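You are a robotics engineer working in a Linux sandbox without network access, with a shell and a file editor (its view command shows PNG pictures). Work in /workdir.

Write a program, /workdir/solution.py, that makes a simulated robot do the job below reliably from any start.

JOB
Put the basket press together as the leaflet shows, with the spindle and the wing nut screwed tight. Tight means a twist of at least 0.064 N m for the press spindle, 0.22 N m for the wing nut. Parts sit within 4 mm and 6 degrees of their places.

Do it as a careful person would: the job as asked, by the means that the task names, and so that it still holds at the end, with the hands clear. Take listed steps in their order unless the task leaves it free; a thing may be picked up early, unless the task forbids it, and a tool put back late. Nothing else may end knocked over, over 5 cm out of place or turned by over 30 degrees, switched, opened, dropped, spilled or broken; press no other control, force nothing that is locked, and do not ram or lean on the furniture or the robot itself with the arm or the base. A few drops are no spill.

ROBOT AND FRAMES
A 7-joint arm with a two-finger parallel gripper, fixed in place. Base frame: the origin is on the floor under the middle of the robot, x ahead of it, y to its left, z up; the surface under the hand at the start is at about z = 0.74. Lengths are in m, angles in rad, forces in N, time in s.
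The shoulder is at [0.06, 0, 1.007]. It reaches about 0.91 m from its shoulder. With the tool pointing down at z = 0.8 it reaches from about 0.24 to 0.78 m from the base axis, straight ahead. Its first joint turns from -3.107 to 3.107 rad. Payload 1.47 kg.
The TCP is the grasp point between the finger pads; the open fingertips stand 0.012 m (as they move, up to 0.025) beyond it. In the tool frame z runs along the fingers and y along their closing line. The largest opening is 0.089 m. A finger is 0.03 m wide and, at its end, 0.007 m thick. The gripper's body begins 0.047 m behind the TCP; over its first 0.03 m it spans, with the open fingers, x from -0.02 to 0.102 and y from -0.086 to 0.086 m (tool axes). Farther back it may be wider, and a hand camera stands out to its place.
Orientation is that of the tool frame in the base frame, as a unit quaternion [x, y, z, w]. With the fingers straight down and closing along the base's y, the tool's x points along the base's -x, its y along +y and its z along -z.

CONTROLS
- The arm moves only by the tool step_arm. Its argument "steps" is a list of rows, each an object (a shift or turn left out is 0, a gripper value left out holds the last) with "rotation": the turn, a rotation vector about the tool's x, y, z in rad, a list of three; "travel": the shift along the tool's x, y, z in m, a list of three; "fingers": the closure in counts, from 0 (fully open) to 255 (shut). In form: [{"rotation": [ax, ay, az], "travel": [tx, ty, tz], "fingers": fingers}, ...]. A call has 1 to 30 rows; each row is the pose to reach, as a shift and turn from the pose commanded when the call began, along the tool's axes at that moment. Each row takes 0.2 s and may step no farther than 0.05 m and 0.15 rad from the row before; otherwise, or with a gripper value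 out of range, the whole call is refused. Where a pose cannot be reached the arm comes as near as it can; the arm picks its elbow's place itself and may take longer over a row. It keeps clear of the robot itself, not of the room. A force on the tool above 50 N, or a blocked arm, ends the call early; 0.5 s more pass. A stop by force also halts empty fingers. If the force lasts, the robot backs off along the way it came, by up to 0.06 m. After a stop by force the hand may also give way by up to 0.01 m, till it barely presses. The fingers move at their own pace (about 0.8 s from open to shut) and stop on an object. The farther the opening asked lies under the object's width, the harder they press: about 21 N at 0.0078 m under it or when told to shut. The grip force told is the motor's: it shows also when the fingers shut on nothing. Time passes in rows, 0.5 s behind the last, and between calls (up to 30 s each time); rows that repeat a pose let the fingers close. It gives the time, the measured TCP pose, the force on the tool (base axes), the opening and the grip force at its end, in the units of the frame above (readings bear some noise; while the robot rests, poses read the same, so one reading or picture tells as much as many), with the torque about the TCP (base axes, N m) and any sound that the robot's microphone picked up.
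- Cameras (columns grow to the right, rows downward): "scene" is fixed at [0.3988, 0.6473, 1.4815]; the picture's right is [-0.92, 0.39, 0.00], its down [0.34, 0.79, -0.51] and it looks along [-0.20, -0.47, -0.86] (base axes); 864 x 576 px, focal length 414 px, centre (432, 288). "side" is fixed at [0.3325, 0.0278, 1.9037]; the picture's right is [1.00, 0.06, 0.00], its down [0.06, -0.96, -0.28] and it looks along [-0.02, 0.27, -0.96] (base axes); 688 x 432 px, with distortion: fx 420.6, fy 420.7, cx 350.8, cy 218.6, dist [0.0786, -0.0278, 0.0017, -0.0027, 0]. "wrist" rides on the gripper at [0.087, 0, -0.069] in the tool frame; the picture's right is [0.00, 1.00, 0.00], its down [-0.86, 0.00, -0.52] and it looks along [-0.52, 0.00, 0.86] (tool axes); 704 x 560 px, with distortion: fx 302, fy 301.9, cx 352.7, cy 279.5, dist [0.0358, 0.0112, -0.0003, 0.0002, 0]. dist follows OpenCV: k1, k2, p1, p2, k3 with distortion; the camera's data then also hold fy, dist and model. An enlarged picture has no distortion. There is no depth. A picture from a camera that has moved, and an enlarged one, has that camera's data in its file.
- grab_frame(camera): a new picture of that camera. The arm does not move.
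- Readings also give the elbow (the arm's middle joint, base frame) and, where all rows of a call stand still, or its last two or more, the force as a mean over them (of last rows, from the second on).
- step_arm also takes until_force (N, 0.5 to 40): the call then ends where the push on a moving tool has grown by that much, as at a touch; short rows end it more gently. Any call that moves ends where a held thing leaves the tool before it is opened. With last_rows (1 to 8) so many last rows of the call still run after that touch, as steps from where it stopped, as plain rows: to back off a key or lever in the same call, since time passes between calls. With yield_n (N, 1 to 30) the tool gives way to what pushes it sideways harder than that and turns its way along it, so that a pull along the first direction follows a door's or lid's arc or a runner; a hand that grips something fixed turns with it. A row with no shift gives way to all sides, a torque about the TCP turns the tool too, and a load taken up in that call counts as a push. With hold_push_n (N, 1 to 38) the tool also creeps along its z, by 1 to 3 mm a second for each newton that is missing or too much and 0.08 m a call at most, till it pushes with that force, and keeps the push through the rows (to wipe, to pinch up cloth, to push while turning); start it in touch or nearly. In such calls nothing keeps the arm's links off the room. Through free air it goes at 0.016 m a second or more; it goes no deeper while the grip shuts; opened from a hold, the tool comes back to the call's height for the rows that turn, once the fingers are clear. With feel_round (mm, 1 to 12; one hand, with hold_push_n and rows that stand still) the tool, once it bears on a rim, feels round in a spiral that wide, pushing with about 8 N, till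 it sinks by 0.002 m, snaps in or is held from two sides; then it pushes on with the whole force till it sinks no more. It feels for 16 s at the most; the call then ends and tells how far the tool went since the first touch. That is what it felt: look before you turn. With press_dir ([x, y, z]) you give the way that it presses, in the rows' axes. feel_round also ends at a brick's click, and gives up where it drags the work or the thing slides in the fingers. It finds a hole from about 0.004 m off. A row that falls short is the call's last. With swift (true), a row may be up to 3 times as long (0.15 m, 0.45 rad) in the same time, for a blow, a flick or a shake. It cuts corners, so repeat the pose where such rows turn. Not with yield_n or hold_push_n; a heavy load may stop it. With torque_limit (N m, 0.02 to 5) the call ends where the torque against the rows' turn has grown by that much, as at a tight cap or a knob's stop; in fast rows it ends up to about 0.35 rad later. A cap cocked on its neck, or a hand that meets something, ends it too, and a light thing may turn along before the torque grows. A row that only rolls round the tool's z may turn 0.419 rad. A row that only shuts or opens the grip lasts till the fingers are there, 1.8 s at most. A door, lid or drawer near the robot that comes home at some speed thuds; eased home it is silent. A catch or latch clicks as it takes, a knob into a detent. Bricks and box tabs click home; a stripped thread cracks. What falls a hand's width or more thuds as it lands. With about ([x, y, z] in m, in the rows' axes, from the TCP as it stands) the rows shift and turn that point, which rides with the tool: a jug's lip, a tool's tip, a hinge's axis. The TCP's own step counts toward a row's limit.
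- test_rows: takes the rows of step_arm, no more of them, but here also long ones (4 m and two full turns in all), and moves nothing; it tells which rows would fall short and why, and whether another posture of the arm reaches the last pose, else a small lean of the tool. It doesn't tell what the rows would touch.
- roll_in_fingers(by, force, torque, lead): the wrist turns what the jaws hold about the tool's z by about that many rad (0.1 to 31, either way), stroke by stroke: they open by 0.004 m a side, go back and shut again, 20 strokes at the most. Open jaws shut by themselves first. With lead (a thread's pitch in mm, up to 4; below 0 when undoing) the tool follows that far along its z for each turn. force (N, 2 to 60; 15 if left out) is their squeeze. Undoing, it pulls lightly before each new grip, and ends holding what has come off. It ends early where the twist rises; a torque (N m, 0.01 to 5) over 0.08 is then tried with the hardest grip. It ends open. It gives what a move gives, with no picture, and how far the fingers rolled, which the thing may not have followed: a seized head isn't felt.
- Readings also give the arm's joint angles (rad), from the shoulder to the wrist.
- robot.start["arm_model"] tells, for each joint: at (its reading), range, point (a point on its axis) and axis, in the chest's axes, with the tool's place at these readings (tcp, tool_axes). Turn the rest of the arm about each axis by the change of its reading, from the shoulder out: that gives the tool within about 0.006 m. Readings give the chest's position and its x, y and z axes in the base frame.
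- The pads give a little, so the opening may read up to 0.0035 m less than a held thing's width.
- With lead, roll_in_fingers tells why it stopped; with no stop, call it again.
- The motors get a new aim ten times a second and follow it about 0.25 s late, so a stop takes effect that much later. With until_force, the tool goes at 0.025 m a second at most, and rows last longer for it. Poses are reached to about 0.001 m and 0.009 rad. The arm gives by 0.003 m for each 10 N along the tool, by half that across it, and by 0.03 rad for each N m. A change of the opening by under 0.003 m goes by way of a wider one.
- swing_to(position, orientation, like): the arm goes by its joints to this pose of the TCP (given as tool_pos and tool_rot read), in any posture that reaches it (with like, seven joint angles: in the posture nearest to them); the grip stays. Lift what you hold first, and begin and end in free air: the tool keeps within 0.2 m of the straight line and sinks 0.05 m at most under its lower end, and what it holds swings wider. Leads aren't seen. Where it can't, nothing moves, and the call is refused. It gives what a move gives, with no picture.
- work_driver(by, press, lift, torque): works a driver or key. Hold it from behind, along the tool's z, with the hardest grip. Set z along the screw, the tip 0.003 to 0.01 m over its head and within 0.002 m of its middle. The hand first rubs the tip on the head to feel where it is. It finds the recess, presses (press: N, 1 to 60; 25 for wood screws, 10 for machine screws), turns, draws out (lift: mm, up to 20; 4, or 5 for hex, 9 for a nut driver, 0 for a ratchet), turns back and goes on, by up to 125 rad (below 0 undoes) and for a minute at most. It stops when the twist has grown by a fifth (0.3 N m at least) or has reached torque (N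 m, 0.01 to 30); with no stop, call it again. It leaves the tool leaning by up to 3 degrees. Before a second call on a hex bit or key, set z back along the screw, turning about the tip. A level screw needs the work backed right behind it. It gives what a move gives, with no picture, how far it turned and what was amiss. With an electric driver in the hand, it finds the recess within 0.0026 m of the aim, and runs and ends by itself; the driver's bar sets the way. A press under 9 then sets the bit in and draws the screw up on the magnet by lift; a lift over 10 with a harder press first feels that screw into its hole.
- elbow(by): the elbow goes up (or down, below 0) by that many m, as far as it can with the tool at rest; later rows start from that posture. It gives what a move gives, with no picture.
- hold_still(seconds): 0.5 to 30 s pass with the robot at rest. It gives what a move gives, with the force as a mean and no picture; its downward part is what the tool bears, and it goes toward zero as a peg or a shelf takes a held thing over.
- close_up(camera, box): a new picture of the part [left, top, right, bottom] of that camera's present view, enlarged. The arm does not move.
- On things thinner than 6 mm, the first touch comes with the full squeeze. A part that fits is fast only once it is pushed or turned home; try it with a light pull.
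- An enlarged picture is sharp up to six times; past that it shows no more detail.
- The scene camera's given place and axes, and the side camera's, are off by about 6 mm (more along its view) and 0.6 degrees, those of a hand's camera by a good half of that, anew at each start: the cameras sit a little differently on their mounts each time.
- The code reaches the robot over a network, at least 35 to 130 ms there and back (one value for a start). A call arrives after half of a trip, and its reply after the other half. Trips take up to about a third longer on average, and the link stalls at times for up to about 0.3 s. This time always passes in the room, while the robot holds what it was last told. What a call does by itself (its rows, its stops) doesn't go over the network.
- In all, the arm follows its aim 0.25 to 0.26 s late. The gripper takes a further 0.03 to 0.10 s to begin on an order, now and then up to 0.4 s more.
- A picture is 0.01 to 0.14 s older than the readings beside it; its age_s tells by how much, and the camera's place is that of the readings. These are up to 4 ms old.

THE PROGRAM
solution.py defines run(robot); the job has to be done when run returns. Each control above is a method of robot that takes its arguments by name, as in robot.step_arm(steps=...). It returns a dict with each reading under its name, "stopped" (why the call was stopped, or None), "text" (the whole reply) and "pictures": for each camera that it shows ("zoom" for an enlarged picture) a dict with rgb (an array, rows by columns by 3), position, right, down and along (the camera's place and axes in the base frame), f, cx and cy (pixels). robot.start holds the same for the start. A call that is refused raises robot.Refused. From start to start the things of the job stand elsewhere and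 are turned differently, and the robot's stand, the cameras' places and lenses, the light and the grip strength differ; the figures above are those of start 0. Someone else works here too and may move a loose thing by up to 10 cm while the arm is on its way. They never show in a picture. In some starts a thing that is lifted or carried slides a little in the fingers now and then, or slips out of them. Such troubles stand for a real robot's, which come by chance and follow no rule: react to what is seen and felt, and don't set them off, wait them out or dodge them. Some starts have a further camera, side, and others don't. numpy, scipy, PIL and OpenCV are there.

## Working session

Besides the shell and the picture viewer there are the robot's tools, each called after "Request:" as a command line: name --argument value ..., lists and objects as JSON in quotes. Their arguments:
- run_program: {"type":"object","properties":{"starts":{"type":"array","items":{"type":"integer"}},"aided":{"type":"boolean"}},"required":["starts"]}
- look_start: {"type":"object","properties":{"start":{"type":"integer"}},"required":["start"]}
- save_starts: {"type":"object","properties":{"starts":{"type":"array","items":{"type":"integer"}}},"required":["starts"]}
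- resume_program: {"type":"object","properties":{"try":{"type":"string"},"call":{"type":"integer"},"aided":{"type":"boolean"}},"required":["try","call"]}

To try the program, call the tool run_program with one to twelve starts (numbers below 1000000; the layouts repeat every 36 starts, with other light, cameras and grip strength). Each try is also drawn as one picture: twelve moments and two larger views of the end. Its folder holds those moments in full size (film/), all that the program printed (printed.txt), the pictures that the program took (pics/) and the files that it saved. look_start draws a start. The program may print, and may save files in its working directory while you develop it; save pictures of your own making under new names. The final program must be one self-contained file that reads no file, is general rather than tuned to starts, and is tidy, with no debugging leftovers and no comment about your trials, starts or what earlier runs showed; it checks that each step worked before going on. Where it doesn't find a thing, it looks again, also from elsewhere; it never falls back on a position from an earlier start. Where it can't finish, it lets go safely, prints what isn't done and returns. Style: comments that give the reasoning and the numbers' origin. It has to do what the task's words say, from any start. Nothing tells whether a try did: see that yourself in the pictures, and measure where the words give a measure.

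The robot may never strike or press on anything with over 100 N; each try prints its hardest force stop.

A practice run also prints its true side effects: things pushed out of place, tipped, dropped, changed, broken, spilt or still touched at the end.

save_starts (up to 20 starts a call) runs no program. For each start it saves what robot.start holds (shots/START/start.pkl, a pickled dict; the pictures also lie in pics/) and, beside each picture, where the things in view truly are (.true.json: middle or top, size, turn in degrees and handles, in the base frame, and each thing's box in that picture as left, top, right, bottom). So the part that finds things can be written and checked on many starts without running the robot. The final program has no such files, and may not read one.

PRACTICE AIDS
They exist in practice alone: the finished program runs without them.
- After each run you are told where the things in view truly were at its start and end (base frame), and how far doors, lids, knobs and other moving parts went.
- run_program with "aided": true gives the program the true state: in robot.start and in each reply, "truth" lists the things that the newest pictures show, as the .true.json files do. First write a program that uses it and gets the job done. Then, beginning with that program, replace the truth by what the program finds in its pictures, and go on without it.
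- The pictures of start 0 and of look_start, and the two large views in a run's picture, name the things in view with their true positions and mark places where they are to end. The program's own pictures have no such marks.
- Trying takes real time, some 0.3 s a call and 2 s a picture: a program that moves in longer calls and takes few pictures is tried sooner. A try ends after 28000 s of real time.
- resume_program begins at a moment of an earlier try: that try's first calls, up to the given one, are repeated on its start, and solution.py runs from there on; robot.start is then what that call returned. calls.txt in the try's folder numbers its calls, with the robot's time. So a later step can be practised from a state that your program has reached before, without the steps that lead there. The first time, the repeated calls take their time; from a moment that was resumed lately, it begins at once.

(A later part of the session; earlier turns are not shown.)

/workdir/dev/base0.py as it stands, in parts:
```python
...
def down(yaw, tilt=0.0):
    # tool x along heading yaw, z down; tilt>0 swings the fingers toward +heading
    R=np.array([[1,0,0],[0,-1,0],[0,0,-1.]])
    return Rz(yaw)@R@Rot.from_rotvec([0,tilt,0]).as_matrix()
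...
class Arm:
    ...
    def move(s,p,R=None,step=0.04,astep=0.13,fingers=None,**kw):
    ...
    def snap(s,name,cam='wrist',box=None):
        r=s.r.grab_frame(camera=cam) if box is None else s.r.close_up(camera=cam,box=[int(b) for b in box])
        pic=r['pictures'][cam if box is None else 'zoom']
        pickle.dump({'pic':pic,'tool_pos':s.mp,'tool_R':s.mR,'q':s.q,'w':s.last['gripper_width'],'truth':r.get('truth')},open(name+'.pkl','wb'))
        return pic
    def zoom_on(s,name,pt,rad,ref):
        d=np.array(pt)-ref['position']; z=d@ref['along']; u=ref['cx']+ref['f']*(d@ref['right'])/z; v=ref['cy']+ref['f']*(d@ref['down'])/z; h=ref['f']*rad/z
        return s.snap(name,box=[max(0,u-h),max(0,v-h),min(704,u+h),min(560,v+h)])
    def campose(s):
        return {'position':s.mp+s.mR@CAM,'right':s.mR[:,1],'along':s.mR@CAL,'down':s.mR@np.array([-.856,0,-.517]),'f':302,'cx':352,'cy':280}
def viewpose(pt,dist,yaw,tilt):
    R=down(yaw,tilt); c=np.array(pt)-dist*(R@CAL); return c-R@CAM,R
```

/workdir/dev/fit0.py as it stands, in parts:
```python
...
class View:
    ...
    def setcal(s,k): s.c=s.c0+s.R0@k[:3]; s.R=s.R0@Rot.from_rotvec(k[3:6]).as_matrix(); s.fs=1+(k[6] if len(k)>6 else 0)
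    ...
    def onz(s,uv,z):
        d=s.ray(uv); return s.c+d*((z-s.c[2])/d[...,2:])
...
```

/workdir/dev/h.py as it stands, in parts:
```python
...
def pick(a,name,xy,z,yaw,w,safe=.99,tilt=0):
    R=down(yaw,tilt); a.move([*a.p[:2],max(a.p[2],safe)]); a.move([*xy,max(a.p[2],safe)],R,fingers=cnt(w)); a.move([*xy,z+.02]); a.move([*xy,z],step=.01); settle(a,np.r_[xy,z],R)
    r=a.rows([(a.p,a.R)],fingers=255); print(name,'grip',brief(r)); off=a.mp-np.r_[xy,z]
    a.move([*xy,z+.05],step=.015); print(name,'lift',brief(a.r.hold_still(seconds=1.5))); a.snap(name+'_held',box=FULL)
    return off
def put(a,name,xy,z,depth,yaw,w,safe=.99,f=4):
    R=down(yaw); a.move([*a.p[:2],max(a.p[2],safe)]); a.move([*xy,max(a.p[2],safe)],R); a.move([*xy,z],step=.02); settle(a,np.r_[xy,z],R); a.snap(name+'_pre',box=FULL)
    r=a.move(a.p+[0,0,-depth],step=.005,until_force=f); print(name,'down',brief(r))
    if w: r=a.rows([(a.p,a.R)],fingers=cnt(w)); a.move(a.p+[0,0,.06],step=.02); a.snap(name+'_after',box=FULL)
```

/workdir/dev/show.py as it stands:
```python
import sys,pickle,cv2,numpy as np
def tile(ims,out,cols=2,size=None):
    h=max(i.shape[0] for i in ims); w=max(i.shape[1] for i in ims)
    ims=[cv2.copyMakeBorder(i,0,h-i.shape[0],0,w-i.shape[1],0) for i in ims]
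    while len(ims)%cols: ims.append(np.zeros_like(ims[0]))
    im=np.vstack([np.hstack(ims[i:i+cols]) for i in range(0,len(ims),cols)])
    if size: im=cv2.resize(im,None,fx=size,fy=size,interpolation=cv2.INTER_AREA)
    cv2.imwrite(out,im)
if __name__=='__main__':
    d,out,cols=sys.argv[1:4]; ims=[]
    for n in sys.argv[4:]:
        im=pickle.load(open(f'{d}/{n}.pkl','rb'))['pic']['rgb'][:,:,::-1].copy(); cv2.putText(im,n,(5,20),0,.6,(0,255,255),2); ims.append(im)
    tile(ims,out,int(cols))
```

Request:
run_program --starts '[23,59]'

```text
start 23: the program ran to its end; ended at 204 s after 69 calls; force stops 0; side effects: none; picture: runs/007_start23/film.png
truly, at the start (base frame, m): press pan middle [0.491, 0.046, 0.773], turned -73.0 degrees; oak stave middle [0.461, 0.454, 0.801], turned -94.0 degrees; oak stave middle [0.458, 0.409, 0.801], turned -94.0 degrees; oak stave middle [0.455, 0.363, 0.801], turned -94.0 degrees; oak stave middle [0.452, 0.317, 0.801], turned -94.0 degrees; oak stave middle [0.449, 0.271, 0.801], turned -94.0 degrees; oak stave middle [0.446, 0.225, 0.801], turned -94.0 degrees; oak stave middle [0.525, 0.45, 0.801], turned -94.0 degrees; oak stave middle [0.522, 0.404, 0.801], turned -94.0 degrees; oak stave middle [0.519, 0.359, 0.801], turned -94.0 degrees; oak stave middle [0.516, 0.313, 0.801], turned -94.0 degrees; oak stave middle [0.513, 0.267, 0.801], turned -94.0 degrees; oak stave middle [0.51, 0.221, 0.801], turned -94.0 degrees; press hoop middle [0.763, 0.297, 0.747], turned 76.0 degrees; drain disc middle [0.656, -0.352, 0.752], turned 163.0 degrees; press follower middle [0.667, -0.198, 0.777], turned -100.0 degrees
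truly, at the end (base frame, m): press pan middle [0.491, 0.046, 0.773], turned -73.0 degrees; oak stave middle [0.461, 0.454, 0.801], turned -94.0 degrees; oak stave middle [0.458, 0.409, 0.801], turned -94.0 degrees; oak stave middle [0.455, 0.363, 0.801], turned -94.0 degrees; oak stave middle [0.452, 0.317, 0.801], turned -94.0 degrees; oak stave middle [0.449, 0.271, 0.801], turned -94.0 degrees; oak stave middle [0.446, 0.225, 0.801], turned -94.0 degrees; oak stave middle [0.525, 0.45, 0.801], turned -94.0 degrees; oak stave middle [0.522, 0.404, 0.801], turned -94.0 degrees; oak stave middle [0.519, 0.359, 0.801], turned -94.0 degrees; oak stave middle [0.516, 0.313, 0.801], turned -94.0 degrees; oak stave middle [0.513, 0.267, 0.801], turned -94.0 degrees; oak stave middle [0.51, 0.221, 0.801], turned -94.0 degrees; press hoop middle [0.763, 0.297, 0.747], turned 76.0 degrees; drain disc middle [0.499, 0.047, 0.797], turned -168.0 degrees; press follower middle [0.499, 0.048, 0.846], turned -101.0 degrees
.0475, 0.9713]
tool_rot: [1.0, -0.001, -0.001, 0.0]
wrist_force: [-0.4, -0.3, -2.3]
moment: [0.03, 0.04, 0.0]
gripper_width: 0.0159
grip_force: 23.0
joint angles: [0.003, -0.094, 0.101, 2.131, 0.01, 1.105, 0.101]
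elbow: [0.0865, 0.0047, 1.3048]
joints allow a turn about the tool's z of: [2.967, -3.142]
chest position: [0.0, -0.0, 1.0068]
chest axes: [[1.0, 0.0, 0.0], [0.0, 1.0, 0.0], [0.0, 0.0, 1.0]]
stopped in row 4: the force on the tool changed by as much as was asked; the commanded pose now lies on the row's line, as far along as the tool got
t: 126.7
tool_pos: [0.4993, 0.0479, 0.9657]
tool_rot: [1.0, -0.022, -0.006, 0.005]
wrist_force: [0.1, -0.7, -0.2]
mean force: [-0.14, 0.04, -0.22]
moment: [0.01, 0.01, 0.01]
gripper_width: 0.025
grip_force: 0.0
joint angles: [0.038, -0.077, 0.073, 2.128, -0.003, 1.105, 0.157]
elbow: [0.0896, 0.0058, 1.3023]
chest position: [0.0, -0.0, 1.0068]
chest axes: [[1.0, 0.0, 0.0], [0.0, 1.0, 0.0], [0.0, 0.0, 1.0]]
fingers rolled: 12.601
strokes: 6
t: 180.8
tool_pos: [0.4998, 0.0485, 0.9603]
tool_rot: [0.992, 0.123, -0.007, 0.005]
wrist_force: [-0.6, -1.1, -0.3]
mean force: [0.2, -0.03, 0.14]
moment: [0.02, 0.0, 0.05]
gripper_width: 0.025
grip_force: 0.0
joint angles: [0.052, -0.07, 0.059, 2.136, -0.005, 1.089, -0.133]
elbow: [0.0937, 0.0044, 1.3034]
chest position: [0.0, -0.0, 1.0068]
chest axes: [[1.0, 0.0, 0.0], [0.0, 1.0, 0.0], [0.0, 0.0, 1.0]]
fingers rolled: 11.921
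strokes: 7
stopped: the twist at the wrist rose to the torque asked for
t: 191.9
tool_pos: [0.4999, 0.0484, 0.9603]
tool_rot: [0.992, 0.123, -0.007, 0.003]
wrist_force: [-0.9, -0.2, 0.1]
mean force: [0.17, 0.0, -0.15]
moment: [0.02, 0.05, -0.02]
gripper_width: 0.025
grip_force: 0.0
joint angles: [0.052, -0.07, 0.059, 2.136, -0.003, 1.089, -0.134]
elbow: [0.0937, 0.0044, 1.3034]
chest position: [0.0, -0.0, 1.0068]
chest axes: [[1.0, 0.0, 0.0], [0.0, 1.0, 0.0], [0.0, 0.0, 1.0]]
fingers rolled: 0.0
strokes: 2
stopped: the twist at the wrist rose to the torque asked for
t: 203.4
tool_pos: [0.5001, 0.0484, 0.9603]
tool_rot: [0.994, 0.111, -0.008, 0.003]
wrist_force: [-0.5, -0.2, -1.3]
mean force: [0.22, 0.09, 0.01]
moment: [0.0, 0.0, 0.01]
gripper_width: 0.025
grip_force: 0.0
joint angles: [0.051, -0.07, 0.059, 2.136, -0.002, 1.089, -0.11]
elbow: [0.0937, 0.0044, 1.3034]
chest position: [0.0, -0.0, 1.0068]
chest axes: [[1.0, 0.0, 0.0], [0.0, 1.0, 0.0], [0.0, 0.0, 1.0]]
fingers rolled: 0.017
strokes: 2
stopped: the twist at the wrist rose to the torque asked for

start 59: the program ran to its end; ended at 205 s after 65 calls; force stops 0; side effects: none; picture: runs/007_start59/film.png
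truly, at the start (base frame, m): press pan middle [0.491, 0.046, 0.773], turned -73.0 degrees; oak stave middle [0.461, 0.454, 0.801], turned -94.0 degrees; oak stave middle [0.458, 0.409, 0.801], turned -94.0 degrees; oak stave middle [0.455, 0.363, 0.801], turned -94.0 degrees; oak stave middle [0.452, 0.317, 0.801], turned -94.0 degrees; oak stave middle [0.449, 0.271, 0.801], turned -94.0 degrees; oak stave middle [0.446, 0.225, 0.801], turned -94.0 degrees; oak stave middle [0.525, 0.45, 0.801], turned -94.0 degrees; oak stave middle [0.522, 0.404, 0.801], turned -94.0 degrees; oak stave middle [0.519, 0.359, 0.801], turned -94.0 degrees; oak stave middle [0.516, 0.313, 0.801], turned -94.0 degrees; oak stave middle [0.513, 0.267, 0.801], turned -94.0 degrees; oak stave middle [0.51, 0.221, 0.801], turned -94.0 degrees; press hoop middle [0.763, 0.297, 0.747], turned 76.0 degrees; drain disc middle [0.656, -0.352, 0.752], turned 163.0 degrees; press follower middle [0.667, -0.198, 0.777], turned -100.0 degrees
truly, at the end (base frame, m): press pan middle [0.491, 0.045, 0.773], turned -73.0 degrees; oak stave middle [0.461, 0.454, 0.801], turned -94.0 degrees; oak stave middle [0.458, 0.409, 0.801], turned -94.0 degrees; oak stave middle [0.455, 0.363, 0.801], turned -94.0 degrees; oak stave middle [0.452, 0.317, 0.801], turned -94.0 degrees; oak stave middle [0.449, 0.271, 0.801], turned -94.0 degrees; oak stave middle [0.446, 0.225, 0.801], turned -94.0 degrees; oak stave middle [0.525, 0.45, 0.801], turned -94.0 degrees; oak stave middle [0.522, 0.404, 0.801], turned -94.0 degrees; oak stave middle [0.519, 0.359, 0.801], turned -94.0 degrees; oak stave middle [0.516, 0.313, 0.801], turned -94.0 degrees; oak stave middle [0.513, 0.267, 0.801], turned -94.0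 degrees; oak stave middle [0.51, 0.221, 0.801], turned -94.0 degrees; press hoop middle [0.763, 0.297, 0.747], turned 76.0 degrees; drain disc middle [0.5, 0.047, 0.797], turned -168.0 degrees; press follower middle [0.498, 0.048, 0.846], turned -100.0 degrees
 0.9715]
tool_rot: [1.0, 0.003, -0.003, 0.0]
wrist_force: [-1.9, 2.2, -1.6]
moment: [0.05, 0.06, 0.0]
gripper_width: 0.0162
grip_force: 23.7
joint angles: [0.0, -0.093, 0.105, 2.129, 0.01, 1.108, 0.094]
elbow: [0.084, 0.0036, 1.3019]
joints allow a turn about the tool's z of: [2.967, -3.142]
chest position: [0.0001, 0.0, 1.0071]
chest axes: [[1.0, 0.0, 0.0], [0.0, 1.0, -0.0001], [0.0, 0.0001, 1.0]]
stopped in row 4: the force on the tool changed by as much as was asked; the commanded pose now lies on the row's line, as far along as the tool got
t: 127.6
tool_pos: [0.4988, 0.0481, 0.9657]
tool_rot: [1.0, -0.016, -0.006, 0.007]
wrist_force: [0.0, 0.3, 0.2]
mean force: [0.04, -0.07, -0.06]
moment: [-0.01, 0.0, 0.01]
gripper_width: 0.0253
grip_force: 0.1
joint angles: [0.028, -0.079, 0.086, 2.131, -0.005, 1.103, 0.147]
elbow: [0.0899, 0.0048, 1.3042]
chest position: [0.0001, 0.0, 1.0071]
chest axes: [[1.0, 0.0, 0.0], [0.0, 1.0, 0.0], [0.0, 0.0, 1.0]]
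fingers rolled: 12.601
strokes: 6
t: 182.2
tool_pos: [0.4988, 0.0478, 0.96]
tool_rot: [0.99, 0.14, -0.007, 0.004]
wrist_force: [0.7, 0.2, -1.2]
mean force: [-0.05, 0.04, -0.08]
moment: [0.01, 0.02, 0.04]
gripper_width: 0.0253
grip_force: 0.0
joint angles: [0.052, -0.073, 0.059, 2.14, -0.005, 1.089, -0.168]
elbow: [0.0888, 0.0053, 1.3032]
chest position: [0.0001, 0.0, 1.0071]
chest axes: [[1.0, 0.0, 0.0], [0.0, 1.0, 0.0], [0.0, 0.0, 1.0]]
fingers rolled: 11.921
strokes: 7
stopped: the twist at the wrist rose to the torque asked for
t: 193.4
tool_pos: [0.499, 0.0478, 0.96]
tool_rot: [0.992, 0.127, -0.008, 0.004]
wrist_force: [-0.2, 0.2, 0.2]
mean force: [0.16, -0.12, 0.03]
moment: [0.02, 0.03, 0.02]
gripper_width: 0.0253
grip_force: 0.0
joint angles: [0.052, -0.073, 0.059, 2.14, -0.003, 1.089, -0.143]
elbow: [0.0888, 0.0053, 1.3032]
chest position: [0.0001, 0.0, 1.0071]
chest axes: [[1.0, 0.0, 0.0], [0.0, 1.0, 0.0], [0.0, 0.0, 1.0]]
fingers rolled: 0.017
strokes: 2
stopped: the twist at the wrist rose to the torque asked for
t: 204.8
tool_pos: [0.4991, 0.0479, 0.96]
tool_rot: [0.992, 0.125, -0.007, 0.003]
wrist_force: [0.2, 0.8, 0.2]
mean force: [0.05, -0.02, -0.01]
moment: [-0.03, 0.01, 0.0]
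gripper_width: 0.0253
grip_force: 0.1
joint angles: [0.052, -0.072, 0.058, 2.14, -0.002, 1.089, -0.14]
elbow: [0.0888, 0.0053, 1.3032]
chest position: [0.0001, 0.0, 1.0071]
chest axes: [[1.0, 0.0, 0.0], [0.0, 1.0, 0.0], [0.0, 0.0, 1.0]]
fingers rolled: 0.0
strokes: 2
stopped: the twist at the wrist rose to the torque asked for
```

```bash
cd /workdir; ls -la --time-style=full-iso runs/*/printed.txt; cat runs/007_start23/printed.txt | grep -v -e ^chest -e ^elbow; d=runs/007_start23; python3 dev/show.py $d dev/a.jpg 3 disc_held disc_pre disc_after fol_held fol_pre fol_after sp_held sp_pre sp3
```

```text
-rw-r--r-- 1 agent agent 21650 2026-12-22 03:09:56.227337528 +0000 runs/004_start7/printed.txt
-rw-r--r-- 1 agent agent  2209 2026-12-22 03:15:54.824871359 +0000 runs/005_start23/printed.txt
-rw-r--r-- 1 agent agent  3742 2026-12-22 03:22:46.347302943 +0000 runs/006_start23/printed.txt
-rw-r--r-- 1 agent agent  4617 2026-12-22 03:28:20.688549964 +0000 runs/007_start23/printed.txt
-rw-r--r-- 1 agent agent  4620 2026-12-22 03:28:26.945877383 +0000 runs/007_start59/printed.txt
disc grip t: 12.4 | tool_pos: [0.6548, -0.3533, 0.7707] | wrist_force: [0.4, 1.9, 0.2] | mean force: [0.2, 0.74, 0.19] | moment: [0.03, 0.02, -0.03] | gripper_width: 0.0276 | grip_force: 23.0
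disc lift t: 15.9 | tool_pos: [0.6565, -0.3536, 0.8204] | wrist_force: [0.6, 0.1, -2.6] | mean force: [0.05, -0.04, -2.13] | moment: [0.0, -0.02, 0.0] | gripper_width: 0.0276 | grip_force: 22.9
disc down t: 25.9 | tool_pos: [0.4989, 0.0462, 0.8156] | wrist_force: [-0.2, -0.2, -3.0] | moment: [-0.02, -0.01, 0.0] | gripper_width: 0.0272 | grip_force: 22.9 | stopped in row 9: the force on the tool changed by as much as was asked; the commanded pose now lies on the row's line, as far along as the tool got
fol grip t: 39.7 | tool_pos: [0.6662, -0.1996, 0.8195] | wrist_force: [0.4, -0.3, 0.0] | mean force: [-0.19, 0.03, -0.13] | moment: [0.05, -0.02, -0.01] | gripper_width: 0.0417 | grip_force: 23.3
fol lift t: 43.2 | tool_pos: [0.6659, -0.2, 0.8705] | wrist_force: [0.1, -1.2, -1.0] | mean force: [-0.21, 0.02, -1.36] | moment: [-0.01, -0.04, 0.0] | gripper_width: 0.0417 | grip_force: 23.0
fol down t: 52.3 | tool_pos: [0.4985, 0.0468, 0.8882] | wrist_force: [-0.7, 0.3, 0.2] | moment: [0.0, 0.01, 0.01] | gripper_width: 0.0417 | grip_force: 23.1 | stopped in row 4: the force on the tool changed by as much as was asked; the commanded pose now lies on the row's line, as far along as the tool got
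sp grip t: 62.4 | tool_pos: [0.4485, -0.3515, 0.9348] | wrist_force: [0.1, -0.1, -0.4] | mean force: [0.15, 0.1, 0.08] | moment: [-0.01, 0.0, -0.01] | gripper_width: 0.0159 | grip_force: 23.1
sp lift t: 65.8 | tool_pos: [0.4478, -0.3524, 0.9858] | wrist_force: [0.2, 0.3, -3.0] | mean force: [-0.01, 0.01, -2.49] | moment: [0.0, 0.02, 0.01] | gripper_width: 0.0159 | grip_force: 22.6
sp down t: 79.0 | tool_pos: [0.4986, 0.0475, 0.9713] | wrist_force: [-0.4, -0.3, -2.3] | moment: [0.03, 0.04, 0.0] | gripper_width: 0.0159 | grip_force: 23.0 | stopped in row 4: the force on the tool changed by as much as was asked; the commanded pose now lies on the row's line, as far along as the tool got
t: 79.0
tool_pos: [0.4986, 0.0475, 0.9713]
tool_rot: [1.0, -0.001, -0.001, 0.0]
wrist_force: [-0.4, -0.3, -2.3]
moment: [0.03, 0.04, 0.0]
gripper_width: 0.0159
grip_force: 23.0
joint angles: [0.003, -0.094, 0.101, 2.131, 0.01, 1.105, 0.101]
joints allow a turn about the tool's z of: [2.967, -3.142]
stopped in row 4: the force on the tool changed by as much as was asked; the commanded pose now lies on the row's line, as far along as the tool got
t: 126.7
tool_pos: [0.4993, 0.0479, 0.9657]
tool_rot: [1.0, -0.022, -0.006, 0.005]
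wrist_force: [0.1, -0.7, -0.2]
mean force: [-0.14, 0.04, -0.22]
moment: [0.01, 0.01, 0.01]
gripper_width: 0.025
grip_force: 0.0
joint angles: [0.038, -0.077, 0.073, 2.128, -0.003, 1.105, 0.157]
fingers rolled: 12.601
strokes: 6
t: 180.8
tool_pos: [0.4998, 0.0485, 0.9603]
tool_rot: [0.992, 0.123, -0.007, 0.005]
wrist_force: [-0.6, -1.1, -0.3]
mean force: [0.2, -0.03, 0.14]
moment: [0.02, 0.0, 0.05]
gripper_width: 0.025
grip_force: 0.0
joint angles: [0.052, -0.07, 0.059, 2.136, -0.005, 1.089, -0.133]
fingers rolled: 11.921
strokes: 7
stopped: the twist at the wrist rose to the torque asked for
t: 191.9
tool_pos: [0.4999, 0.0484, 0.9603]
tool_rot: [0.992, 0.123, -0.007, 0.003]
wrist_force: [-0.9, -0.2, 0.1]
mean force: [0.17, 0.0, -0.15]
moment: [0.02, 0.05, -0.02]
gripper_width: 0.025
grip_force: 0.0
joint angles: [0.052, -0.07, 0.059, 2.136, -0.003, 1.089, -0.134]
fingers rolled: 0.0
strokes: 2
stopped: the twist at the wrist rose to the torque asked for
t: 203.4
tool_pos: [0.5001, 0.0484, 0.9603]
tool_rot: [0.994, 0.111, -0.008, 0.003]
wrist_force: [-0.5, -0.2, -1.3]
mean force: [0.22, 0.09, 0.01]
moment: [0.0, 0.0, 0.01]
gripper_width: 0.025
grip_force: 0.0
joint angles: [0.051, -0.07, 0.059, 2.136, -0.002, 1.089, -0.11]
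fingers rolled: 0.017
strokes: 2
stopped: the twist at the wrist rose to the torque asked for
```

View /workdir/dev/a.jpg

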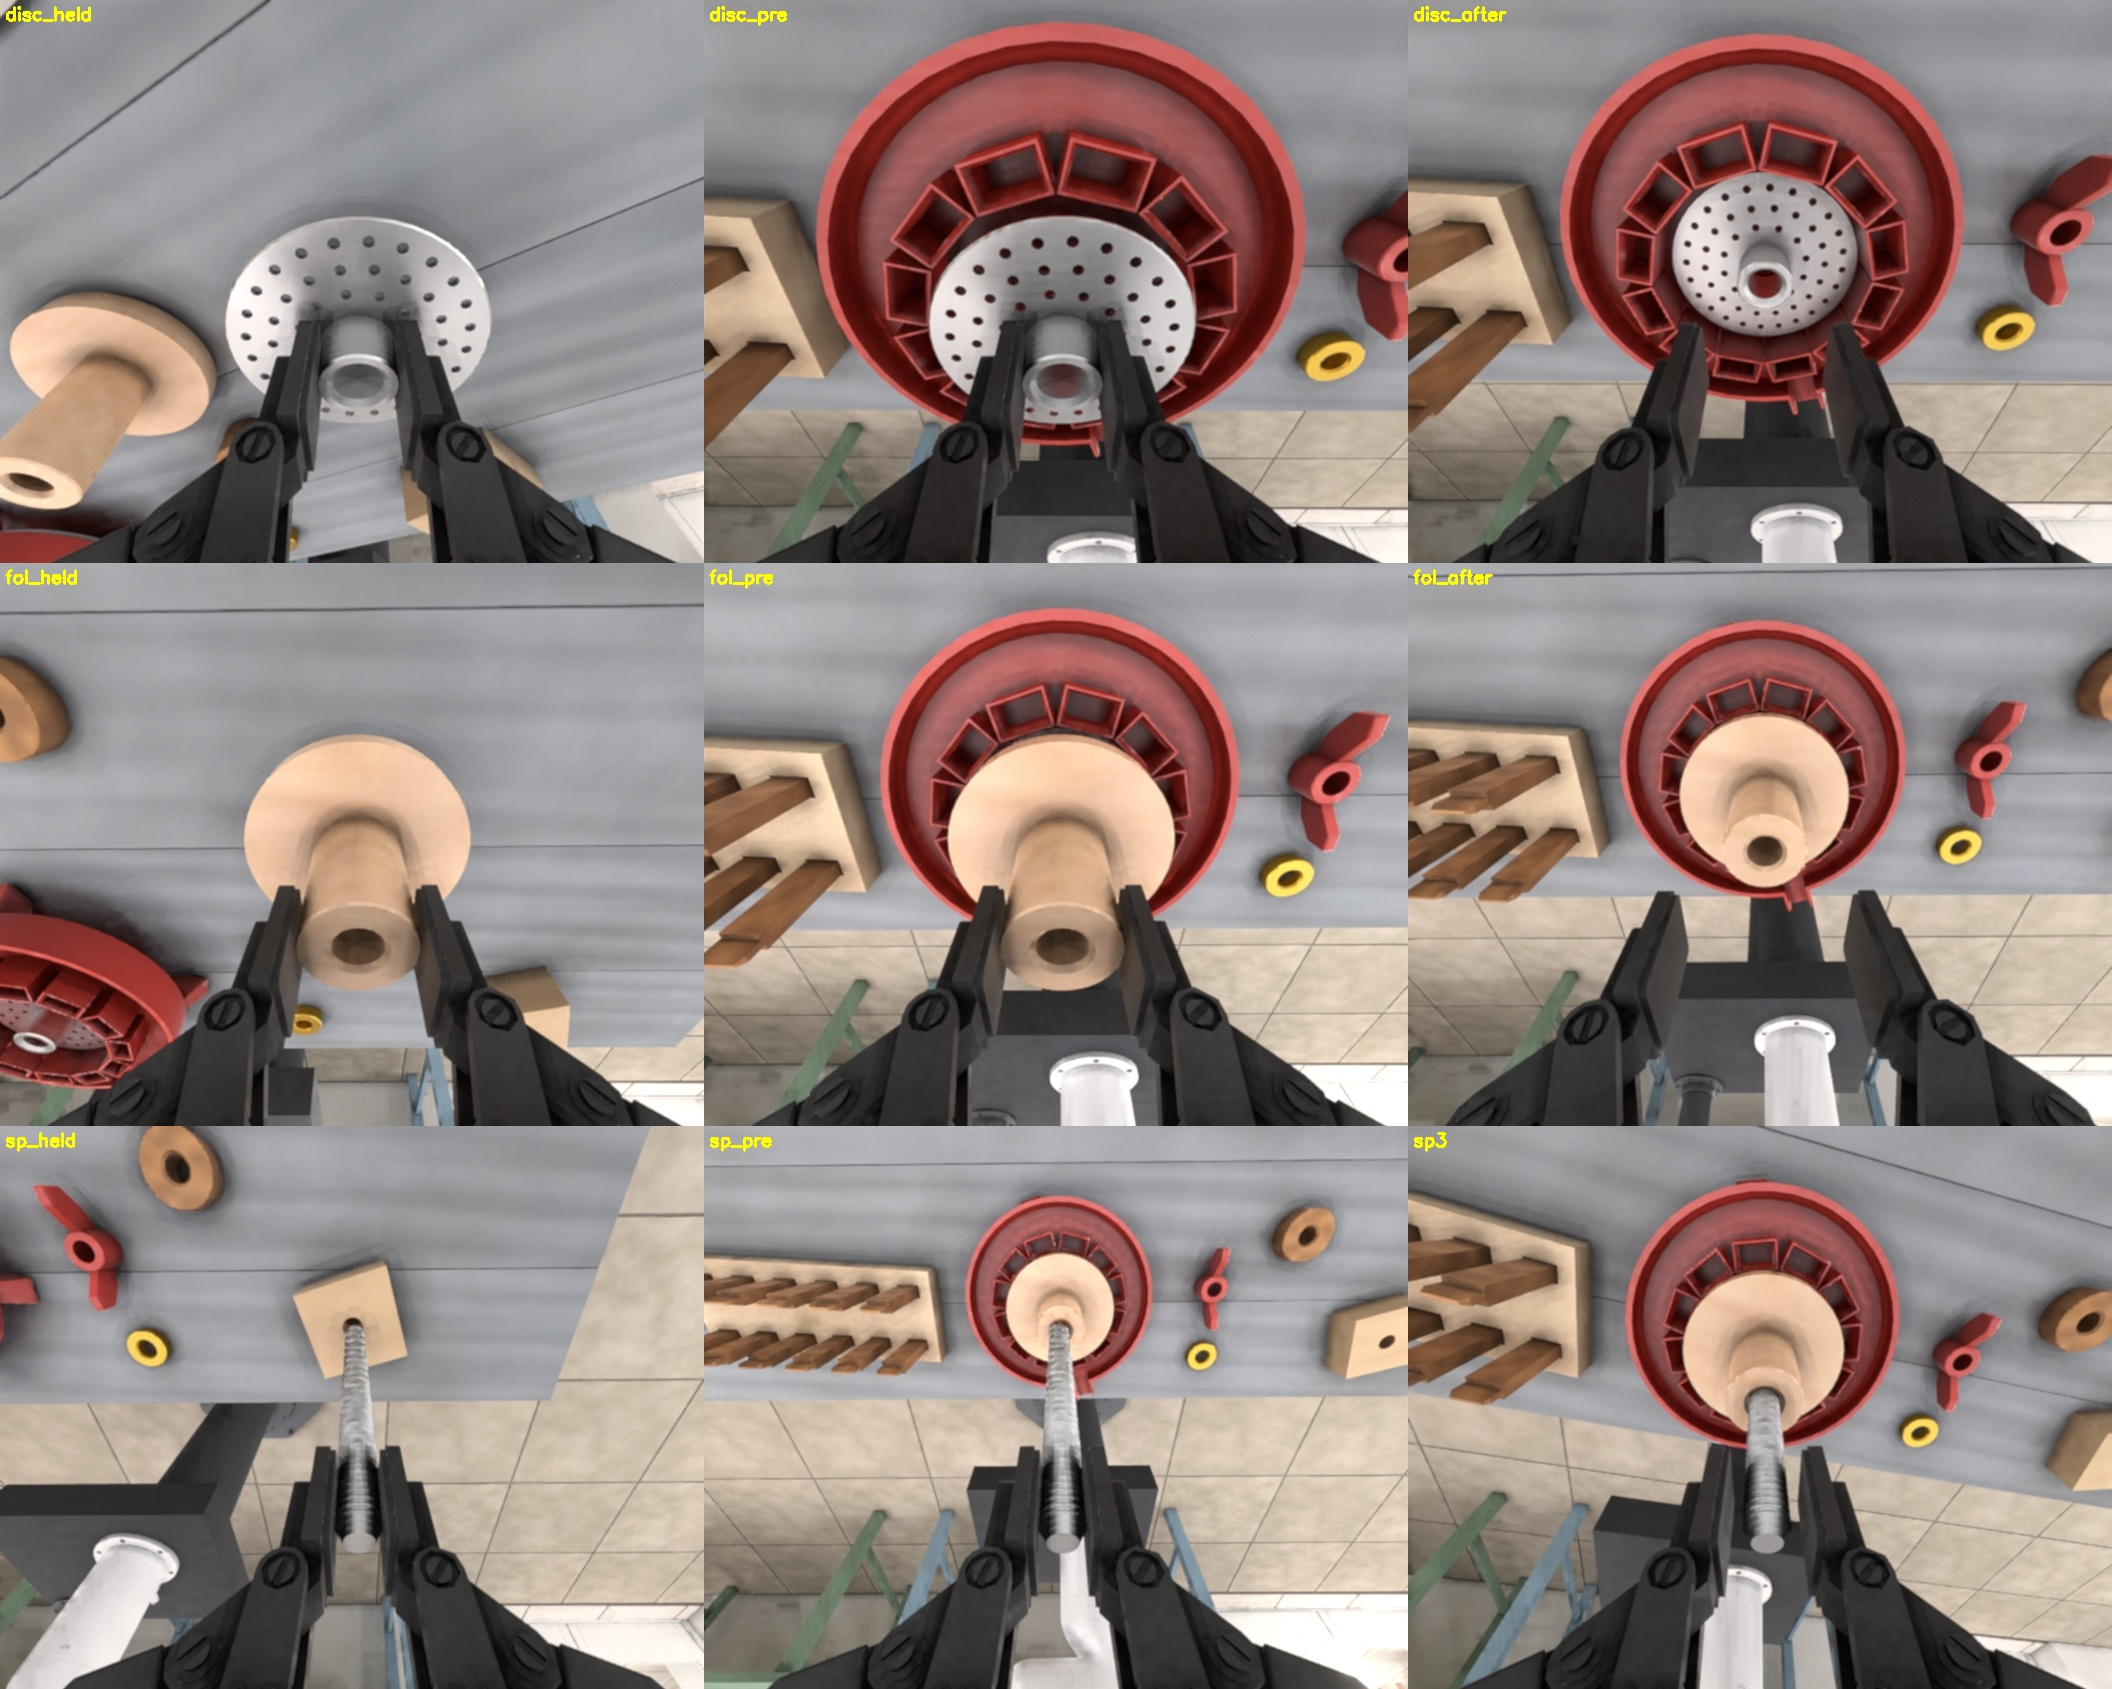

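```bash
cd /workdir; tail -12 runs/007_start23/calls.txt; cat > dev/e4.py <<'E'
def run(robot):
    a=Arm(robot)
    pan=np.array([.4992,.0474])
    a.move(a.p+[0,0,.06],down(0)); a.snap('top',box=MID)
    o=pick(a,'b1',[.5624,-.2228],.744+.0223,0,.075,safe=1.02)
    put(a,'b1',pan+o[:2],.965+.0263+.004,.1,0,.065,safe=1.02)
    pt=np.array([.725,-.004,.762]); p,R=viewpose(pt,.3,0,np.radians(31)); a.move([*a.p[:2],1.05]); a.move([*p[:2],1.05],R); pic=a.zoom_on('b2',pt,.04,a.campose())
    im=pic['rgb'].astype(int); m=(im[...,0]-im[...,2]>45); v,u=np.nonzero(m); v=View(pic),np.array([u.mean(),v.mean()]); v[0].setcal(np.array([.64,-1.07,5,-2.55,-11.06,9.35])/1000); b=v[0].onz(v[1],.762); print(b)
    o=pick(a,'b2',b[:2],.744+.0223,0,.075,safe=1.02)
    put(a,'b2',pan+o[:2],.965+.0263+.004,.08,0,.065,safe=1.02)
    o=pick(a,'w',[.4194,-.1453],.743+.024,0,.06,safe=1.02)
    put(a,'w',pan+o[:2],.965+.027+.004,.05,0,.055,safe=1.02)
    yaw=np.arctan2(.0069,.0862)
    o=pick(a,'n',[.5086,-.1332],.746+.0247,yaw,.05,safe=1.02)
    put(a,'n',pan+o[:2],.965+.0307+.004,.02,yaw,0,safe=1.02)
    print(a.last['text'])
E
cat dev/base0.py dev/kin0.py dev/fit0.py dev/h.py dev/e4.py > solution.py
```

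```text
58 72.9 s step_arm
59 73.0 s close_up
60 77.6 s step_arm
61 79.0 s step_arm
62 126.7 s roll_in_fingers
63 126.8 s close_up
64 180.8 s roll_in_fingers
65 180.9 s close_up
66 191.9 s roll_in_fingers
67 192.0 s close_up
68 203.4 s roll_in_fingers
69 203.5 s close_up
```

Request:
resume_program --try "runs/007_start23" --call 64

```text
start 23: the program ran to its end; ended at 280 s after 80 calls; force stops 0; side effects: bp nut is still touched; picture: runs/008_start23/film.png
truly, at the start (base frame, m): press pan middle [0.491, 0.046, 0.773], turned -73.0 degrees; oak stave middle [0.461, 0.454, 0.801], turned -94.0 degrees; oak stave middle [0.458, 0.409, 0.801], turned -94.0 degrees; oak stave middle [0.455, 0.363, 0.801], turned -94.0 degrees; oak stave middle [0.452, 0.317, 0.801], turned -94.0 degrees; oak stave middle [0.449, 0.271, 0.801], turned -94.0 degrees; oak stave middle [0.446, 0.225, 0.801], turned -94.0 degrees; oak stave middle [0.525, 0.45, 0.801], turned -94.0 degrees; oak stave middle [0.522, 0.404, 0.801], turned -94.0 degrees; oak stave middle [0.519, 0.359, 0.801], turned -94.0 degrees; oak stave middle [0.516, 0.313, 0.801], turned -94.0 degrees; oak stave middle [0.513, 0.267, 0.801], turned -94.0 degrees; oak stave middle [0.51, 0.221, 0.801], turned -94.0 degrees; press hoop middle [0.763, 0.297, 0.747], turned 76.0 degrees; drain disc middle [0.656, -0.352, 0.752], turned 163.0 degrees; press follower middle [0.667, -0.198, 0.777], turned -100.0 degrees
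truly, at the end (base frame, m): press pan middle [0.491, 0.046, 0.773], turned -73.0 degrees; oak stave middle [0.461, 0.454, 0.801], turned -94.0 degrees; oak stave middle [0.458, 0.409, 0.801], turned -94.0 degrees; oak stave middle [0.455, 0.363, 0.801], turned -94.0 degrees; oak stave middle [0.452, 0.317, 0.801], turned -94.0 degrees; oak stave middle [0.449, 0.271, 0.801], turned -94.0 degrees; oak stave middle [0.446, 0.225, 0.801], turned -94.0 degrees; oak stave middle [0.525, 0.45, 0.801], turned -94.0 degrees; oak stave middle [0.522, 0.404, 0.801], turned -94.0 degrees; oak stave middle [0.519, 0.359, 0.801], turned -94.0 degrees; oak stave middle [0.516, 0.313, 0.801], turned -94.0 degrees; oak stave middle [0.513, 0.267, 0.801], turned -94.0 degrees; oak stave middle [0.51, 0.221, 0.801], turned -94.0 degrees; press hoop middle [0.763, 0.297, 0.747], turned 76.0 degrees; drain disc middle [0.499, 0.047, 0.797], turned -169.0 degrees; press follower middle [0.499, 0.047, 0.846], turned -100.0 degrees
e: 23.2
b2 lift t: 222.6 | tool_pos: [0.726, -0.0071, 0.8171] | wrist_force: [0.2, -0.3, -0.5] | mean force: [0.29, 0.26, -0.29] | moment: [0.01, 0.03, -0.03] | gripper_width: 0.0512 | grip_force: 23.3
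b2 down t: 233.8 | tool_pos: [0.5, 0.0469, 0.9313] | wrist_force: [-1.1, -0.1, 0.8] | moment: [-0.04, -0.03, 0.02] | gripper_width: 0.0512 | grip_force: 21.9 | stopped in row 15: the force on the tool changed by as much as was asked; the commanded pose now lies on the row's line, as far along as the tool got
w grip t: 245.7 | tool_pos: [0.4191, -0.1459, 0.7667] | wrist_force: [-0.4, -0.3, 0.2] | mean force: [-0.22, -0.23, 0.08] | moment: [0.05, 0.01, 0.02] | gripper_width: 0.0378 | grip_force: 22.4
w lift t: 249.2 | tool_pos: [0.4195, -0.1444, 0.8172] | wrist_force: [-0.8, -1.2, -0.7] | mean force: [-0.21, 0.12, -0.93] | moment: [0.03, -0.02, 0.01] | gripper_width: 0.0378 | grip_force: 22.5
w down t: 259.0 | tool_pos: [0.4993, 0.0462, 0.9868] | wrist_force: [-0.2, 0.7, 0.8] | moment: [0.03, 0.04, -0.01] | gripper_width: 0.0378 | grip_force: 22.8 | stopped in row 4: the force on the tool changed by as much as was asked; the commanded pose now lies on the row's line, as far along as the tool got
n grip t: 269.6 | tool_pos: [0.5086, -0.1329, 0.7708] | wrist_force: [-0.3, 0.7, 0.6] | mean force: [0.0, 0.34, -0.02] | moment: [0.0, -0.02, -0.01] | gripper_width: 0.0302 | grip_force: 23.5
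n lift t: 273.2 | tool_pos: [0.5078, -0.1329, 0.8216] | wrist_force: [0.2, -0.8, -1.1] | mean force: [-0.12, 0.07, -1.64] | moment: [0.02, 0.02, -0.01] | gripper_width: 0.0302 | grip_force: 23.7
n down t: 280.0 | tool_pos: [0.4985, 0.0477, 0.9842] | wrist_force: [0.2, -0.2, -2.6] | moment: [0.01, -0.02, -0.03] | gripper_width: 0.0302 | grip_force: 22.9 | stopped in row 5: the force on the tool changed by as much as was asked; the commanded pose now lies on the row's line, as far along as the tool got
t: 280.0
tool_pos: [0.4985, 0.0477, 0.9842]
tool_rot: [0.999, 0.04, 0.001, 0.0]
wrist_force: [0.2, -0.2, -2.6]
moment: [0.01, -0.02, -0.03]
gripper_width: 0.0302
grip_force: 22.9
joint angles: [0.052, -0.106, 0.054, 2.108, 0.005, 1.136, 0.024]
elbow: [0.0815, 0.0048, 1.3015]
joints allow a turn about the tool's z of: [2.967, -2.967]
chest position: [0.0, -0.0, 1.0068]
chest axes: [[1.0, 0.0, -0.0001], [0.0, 1.0, 0.0], [0.0001, 0.0, 1.0]]
stopped in row 5: the force on the tool changed by as much as was asked; the commanded pose now lies on the row's line, as far along as the tool got
```

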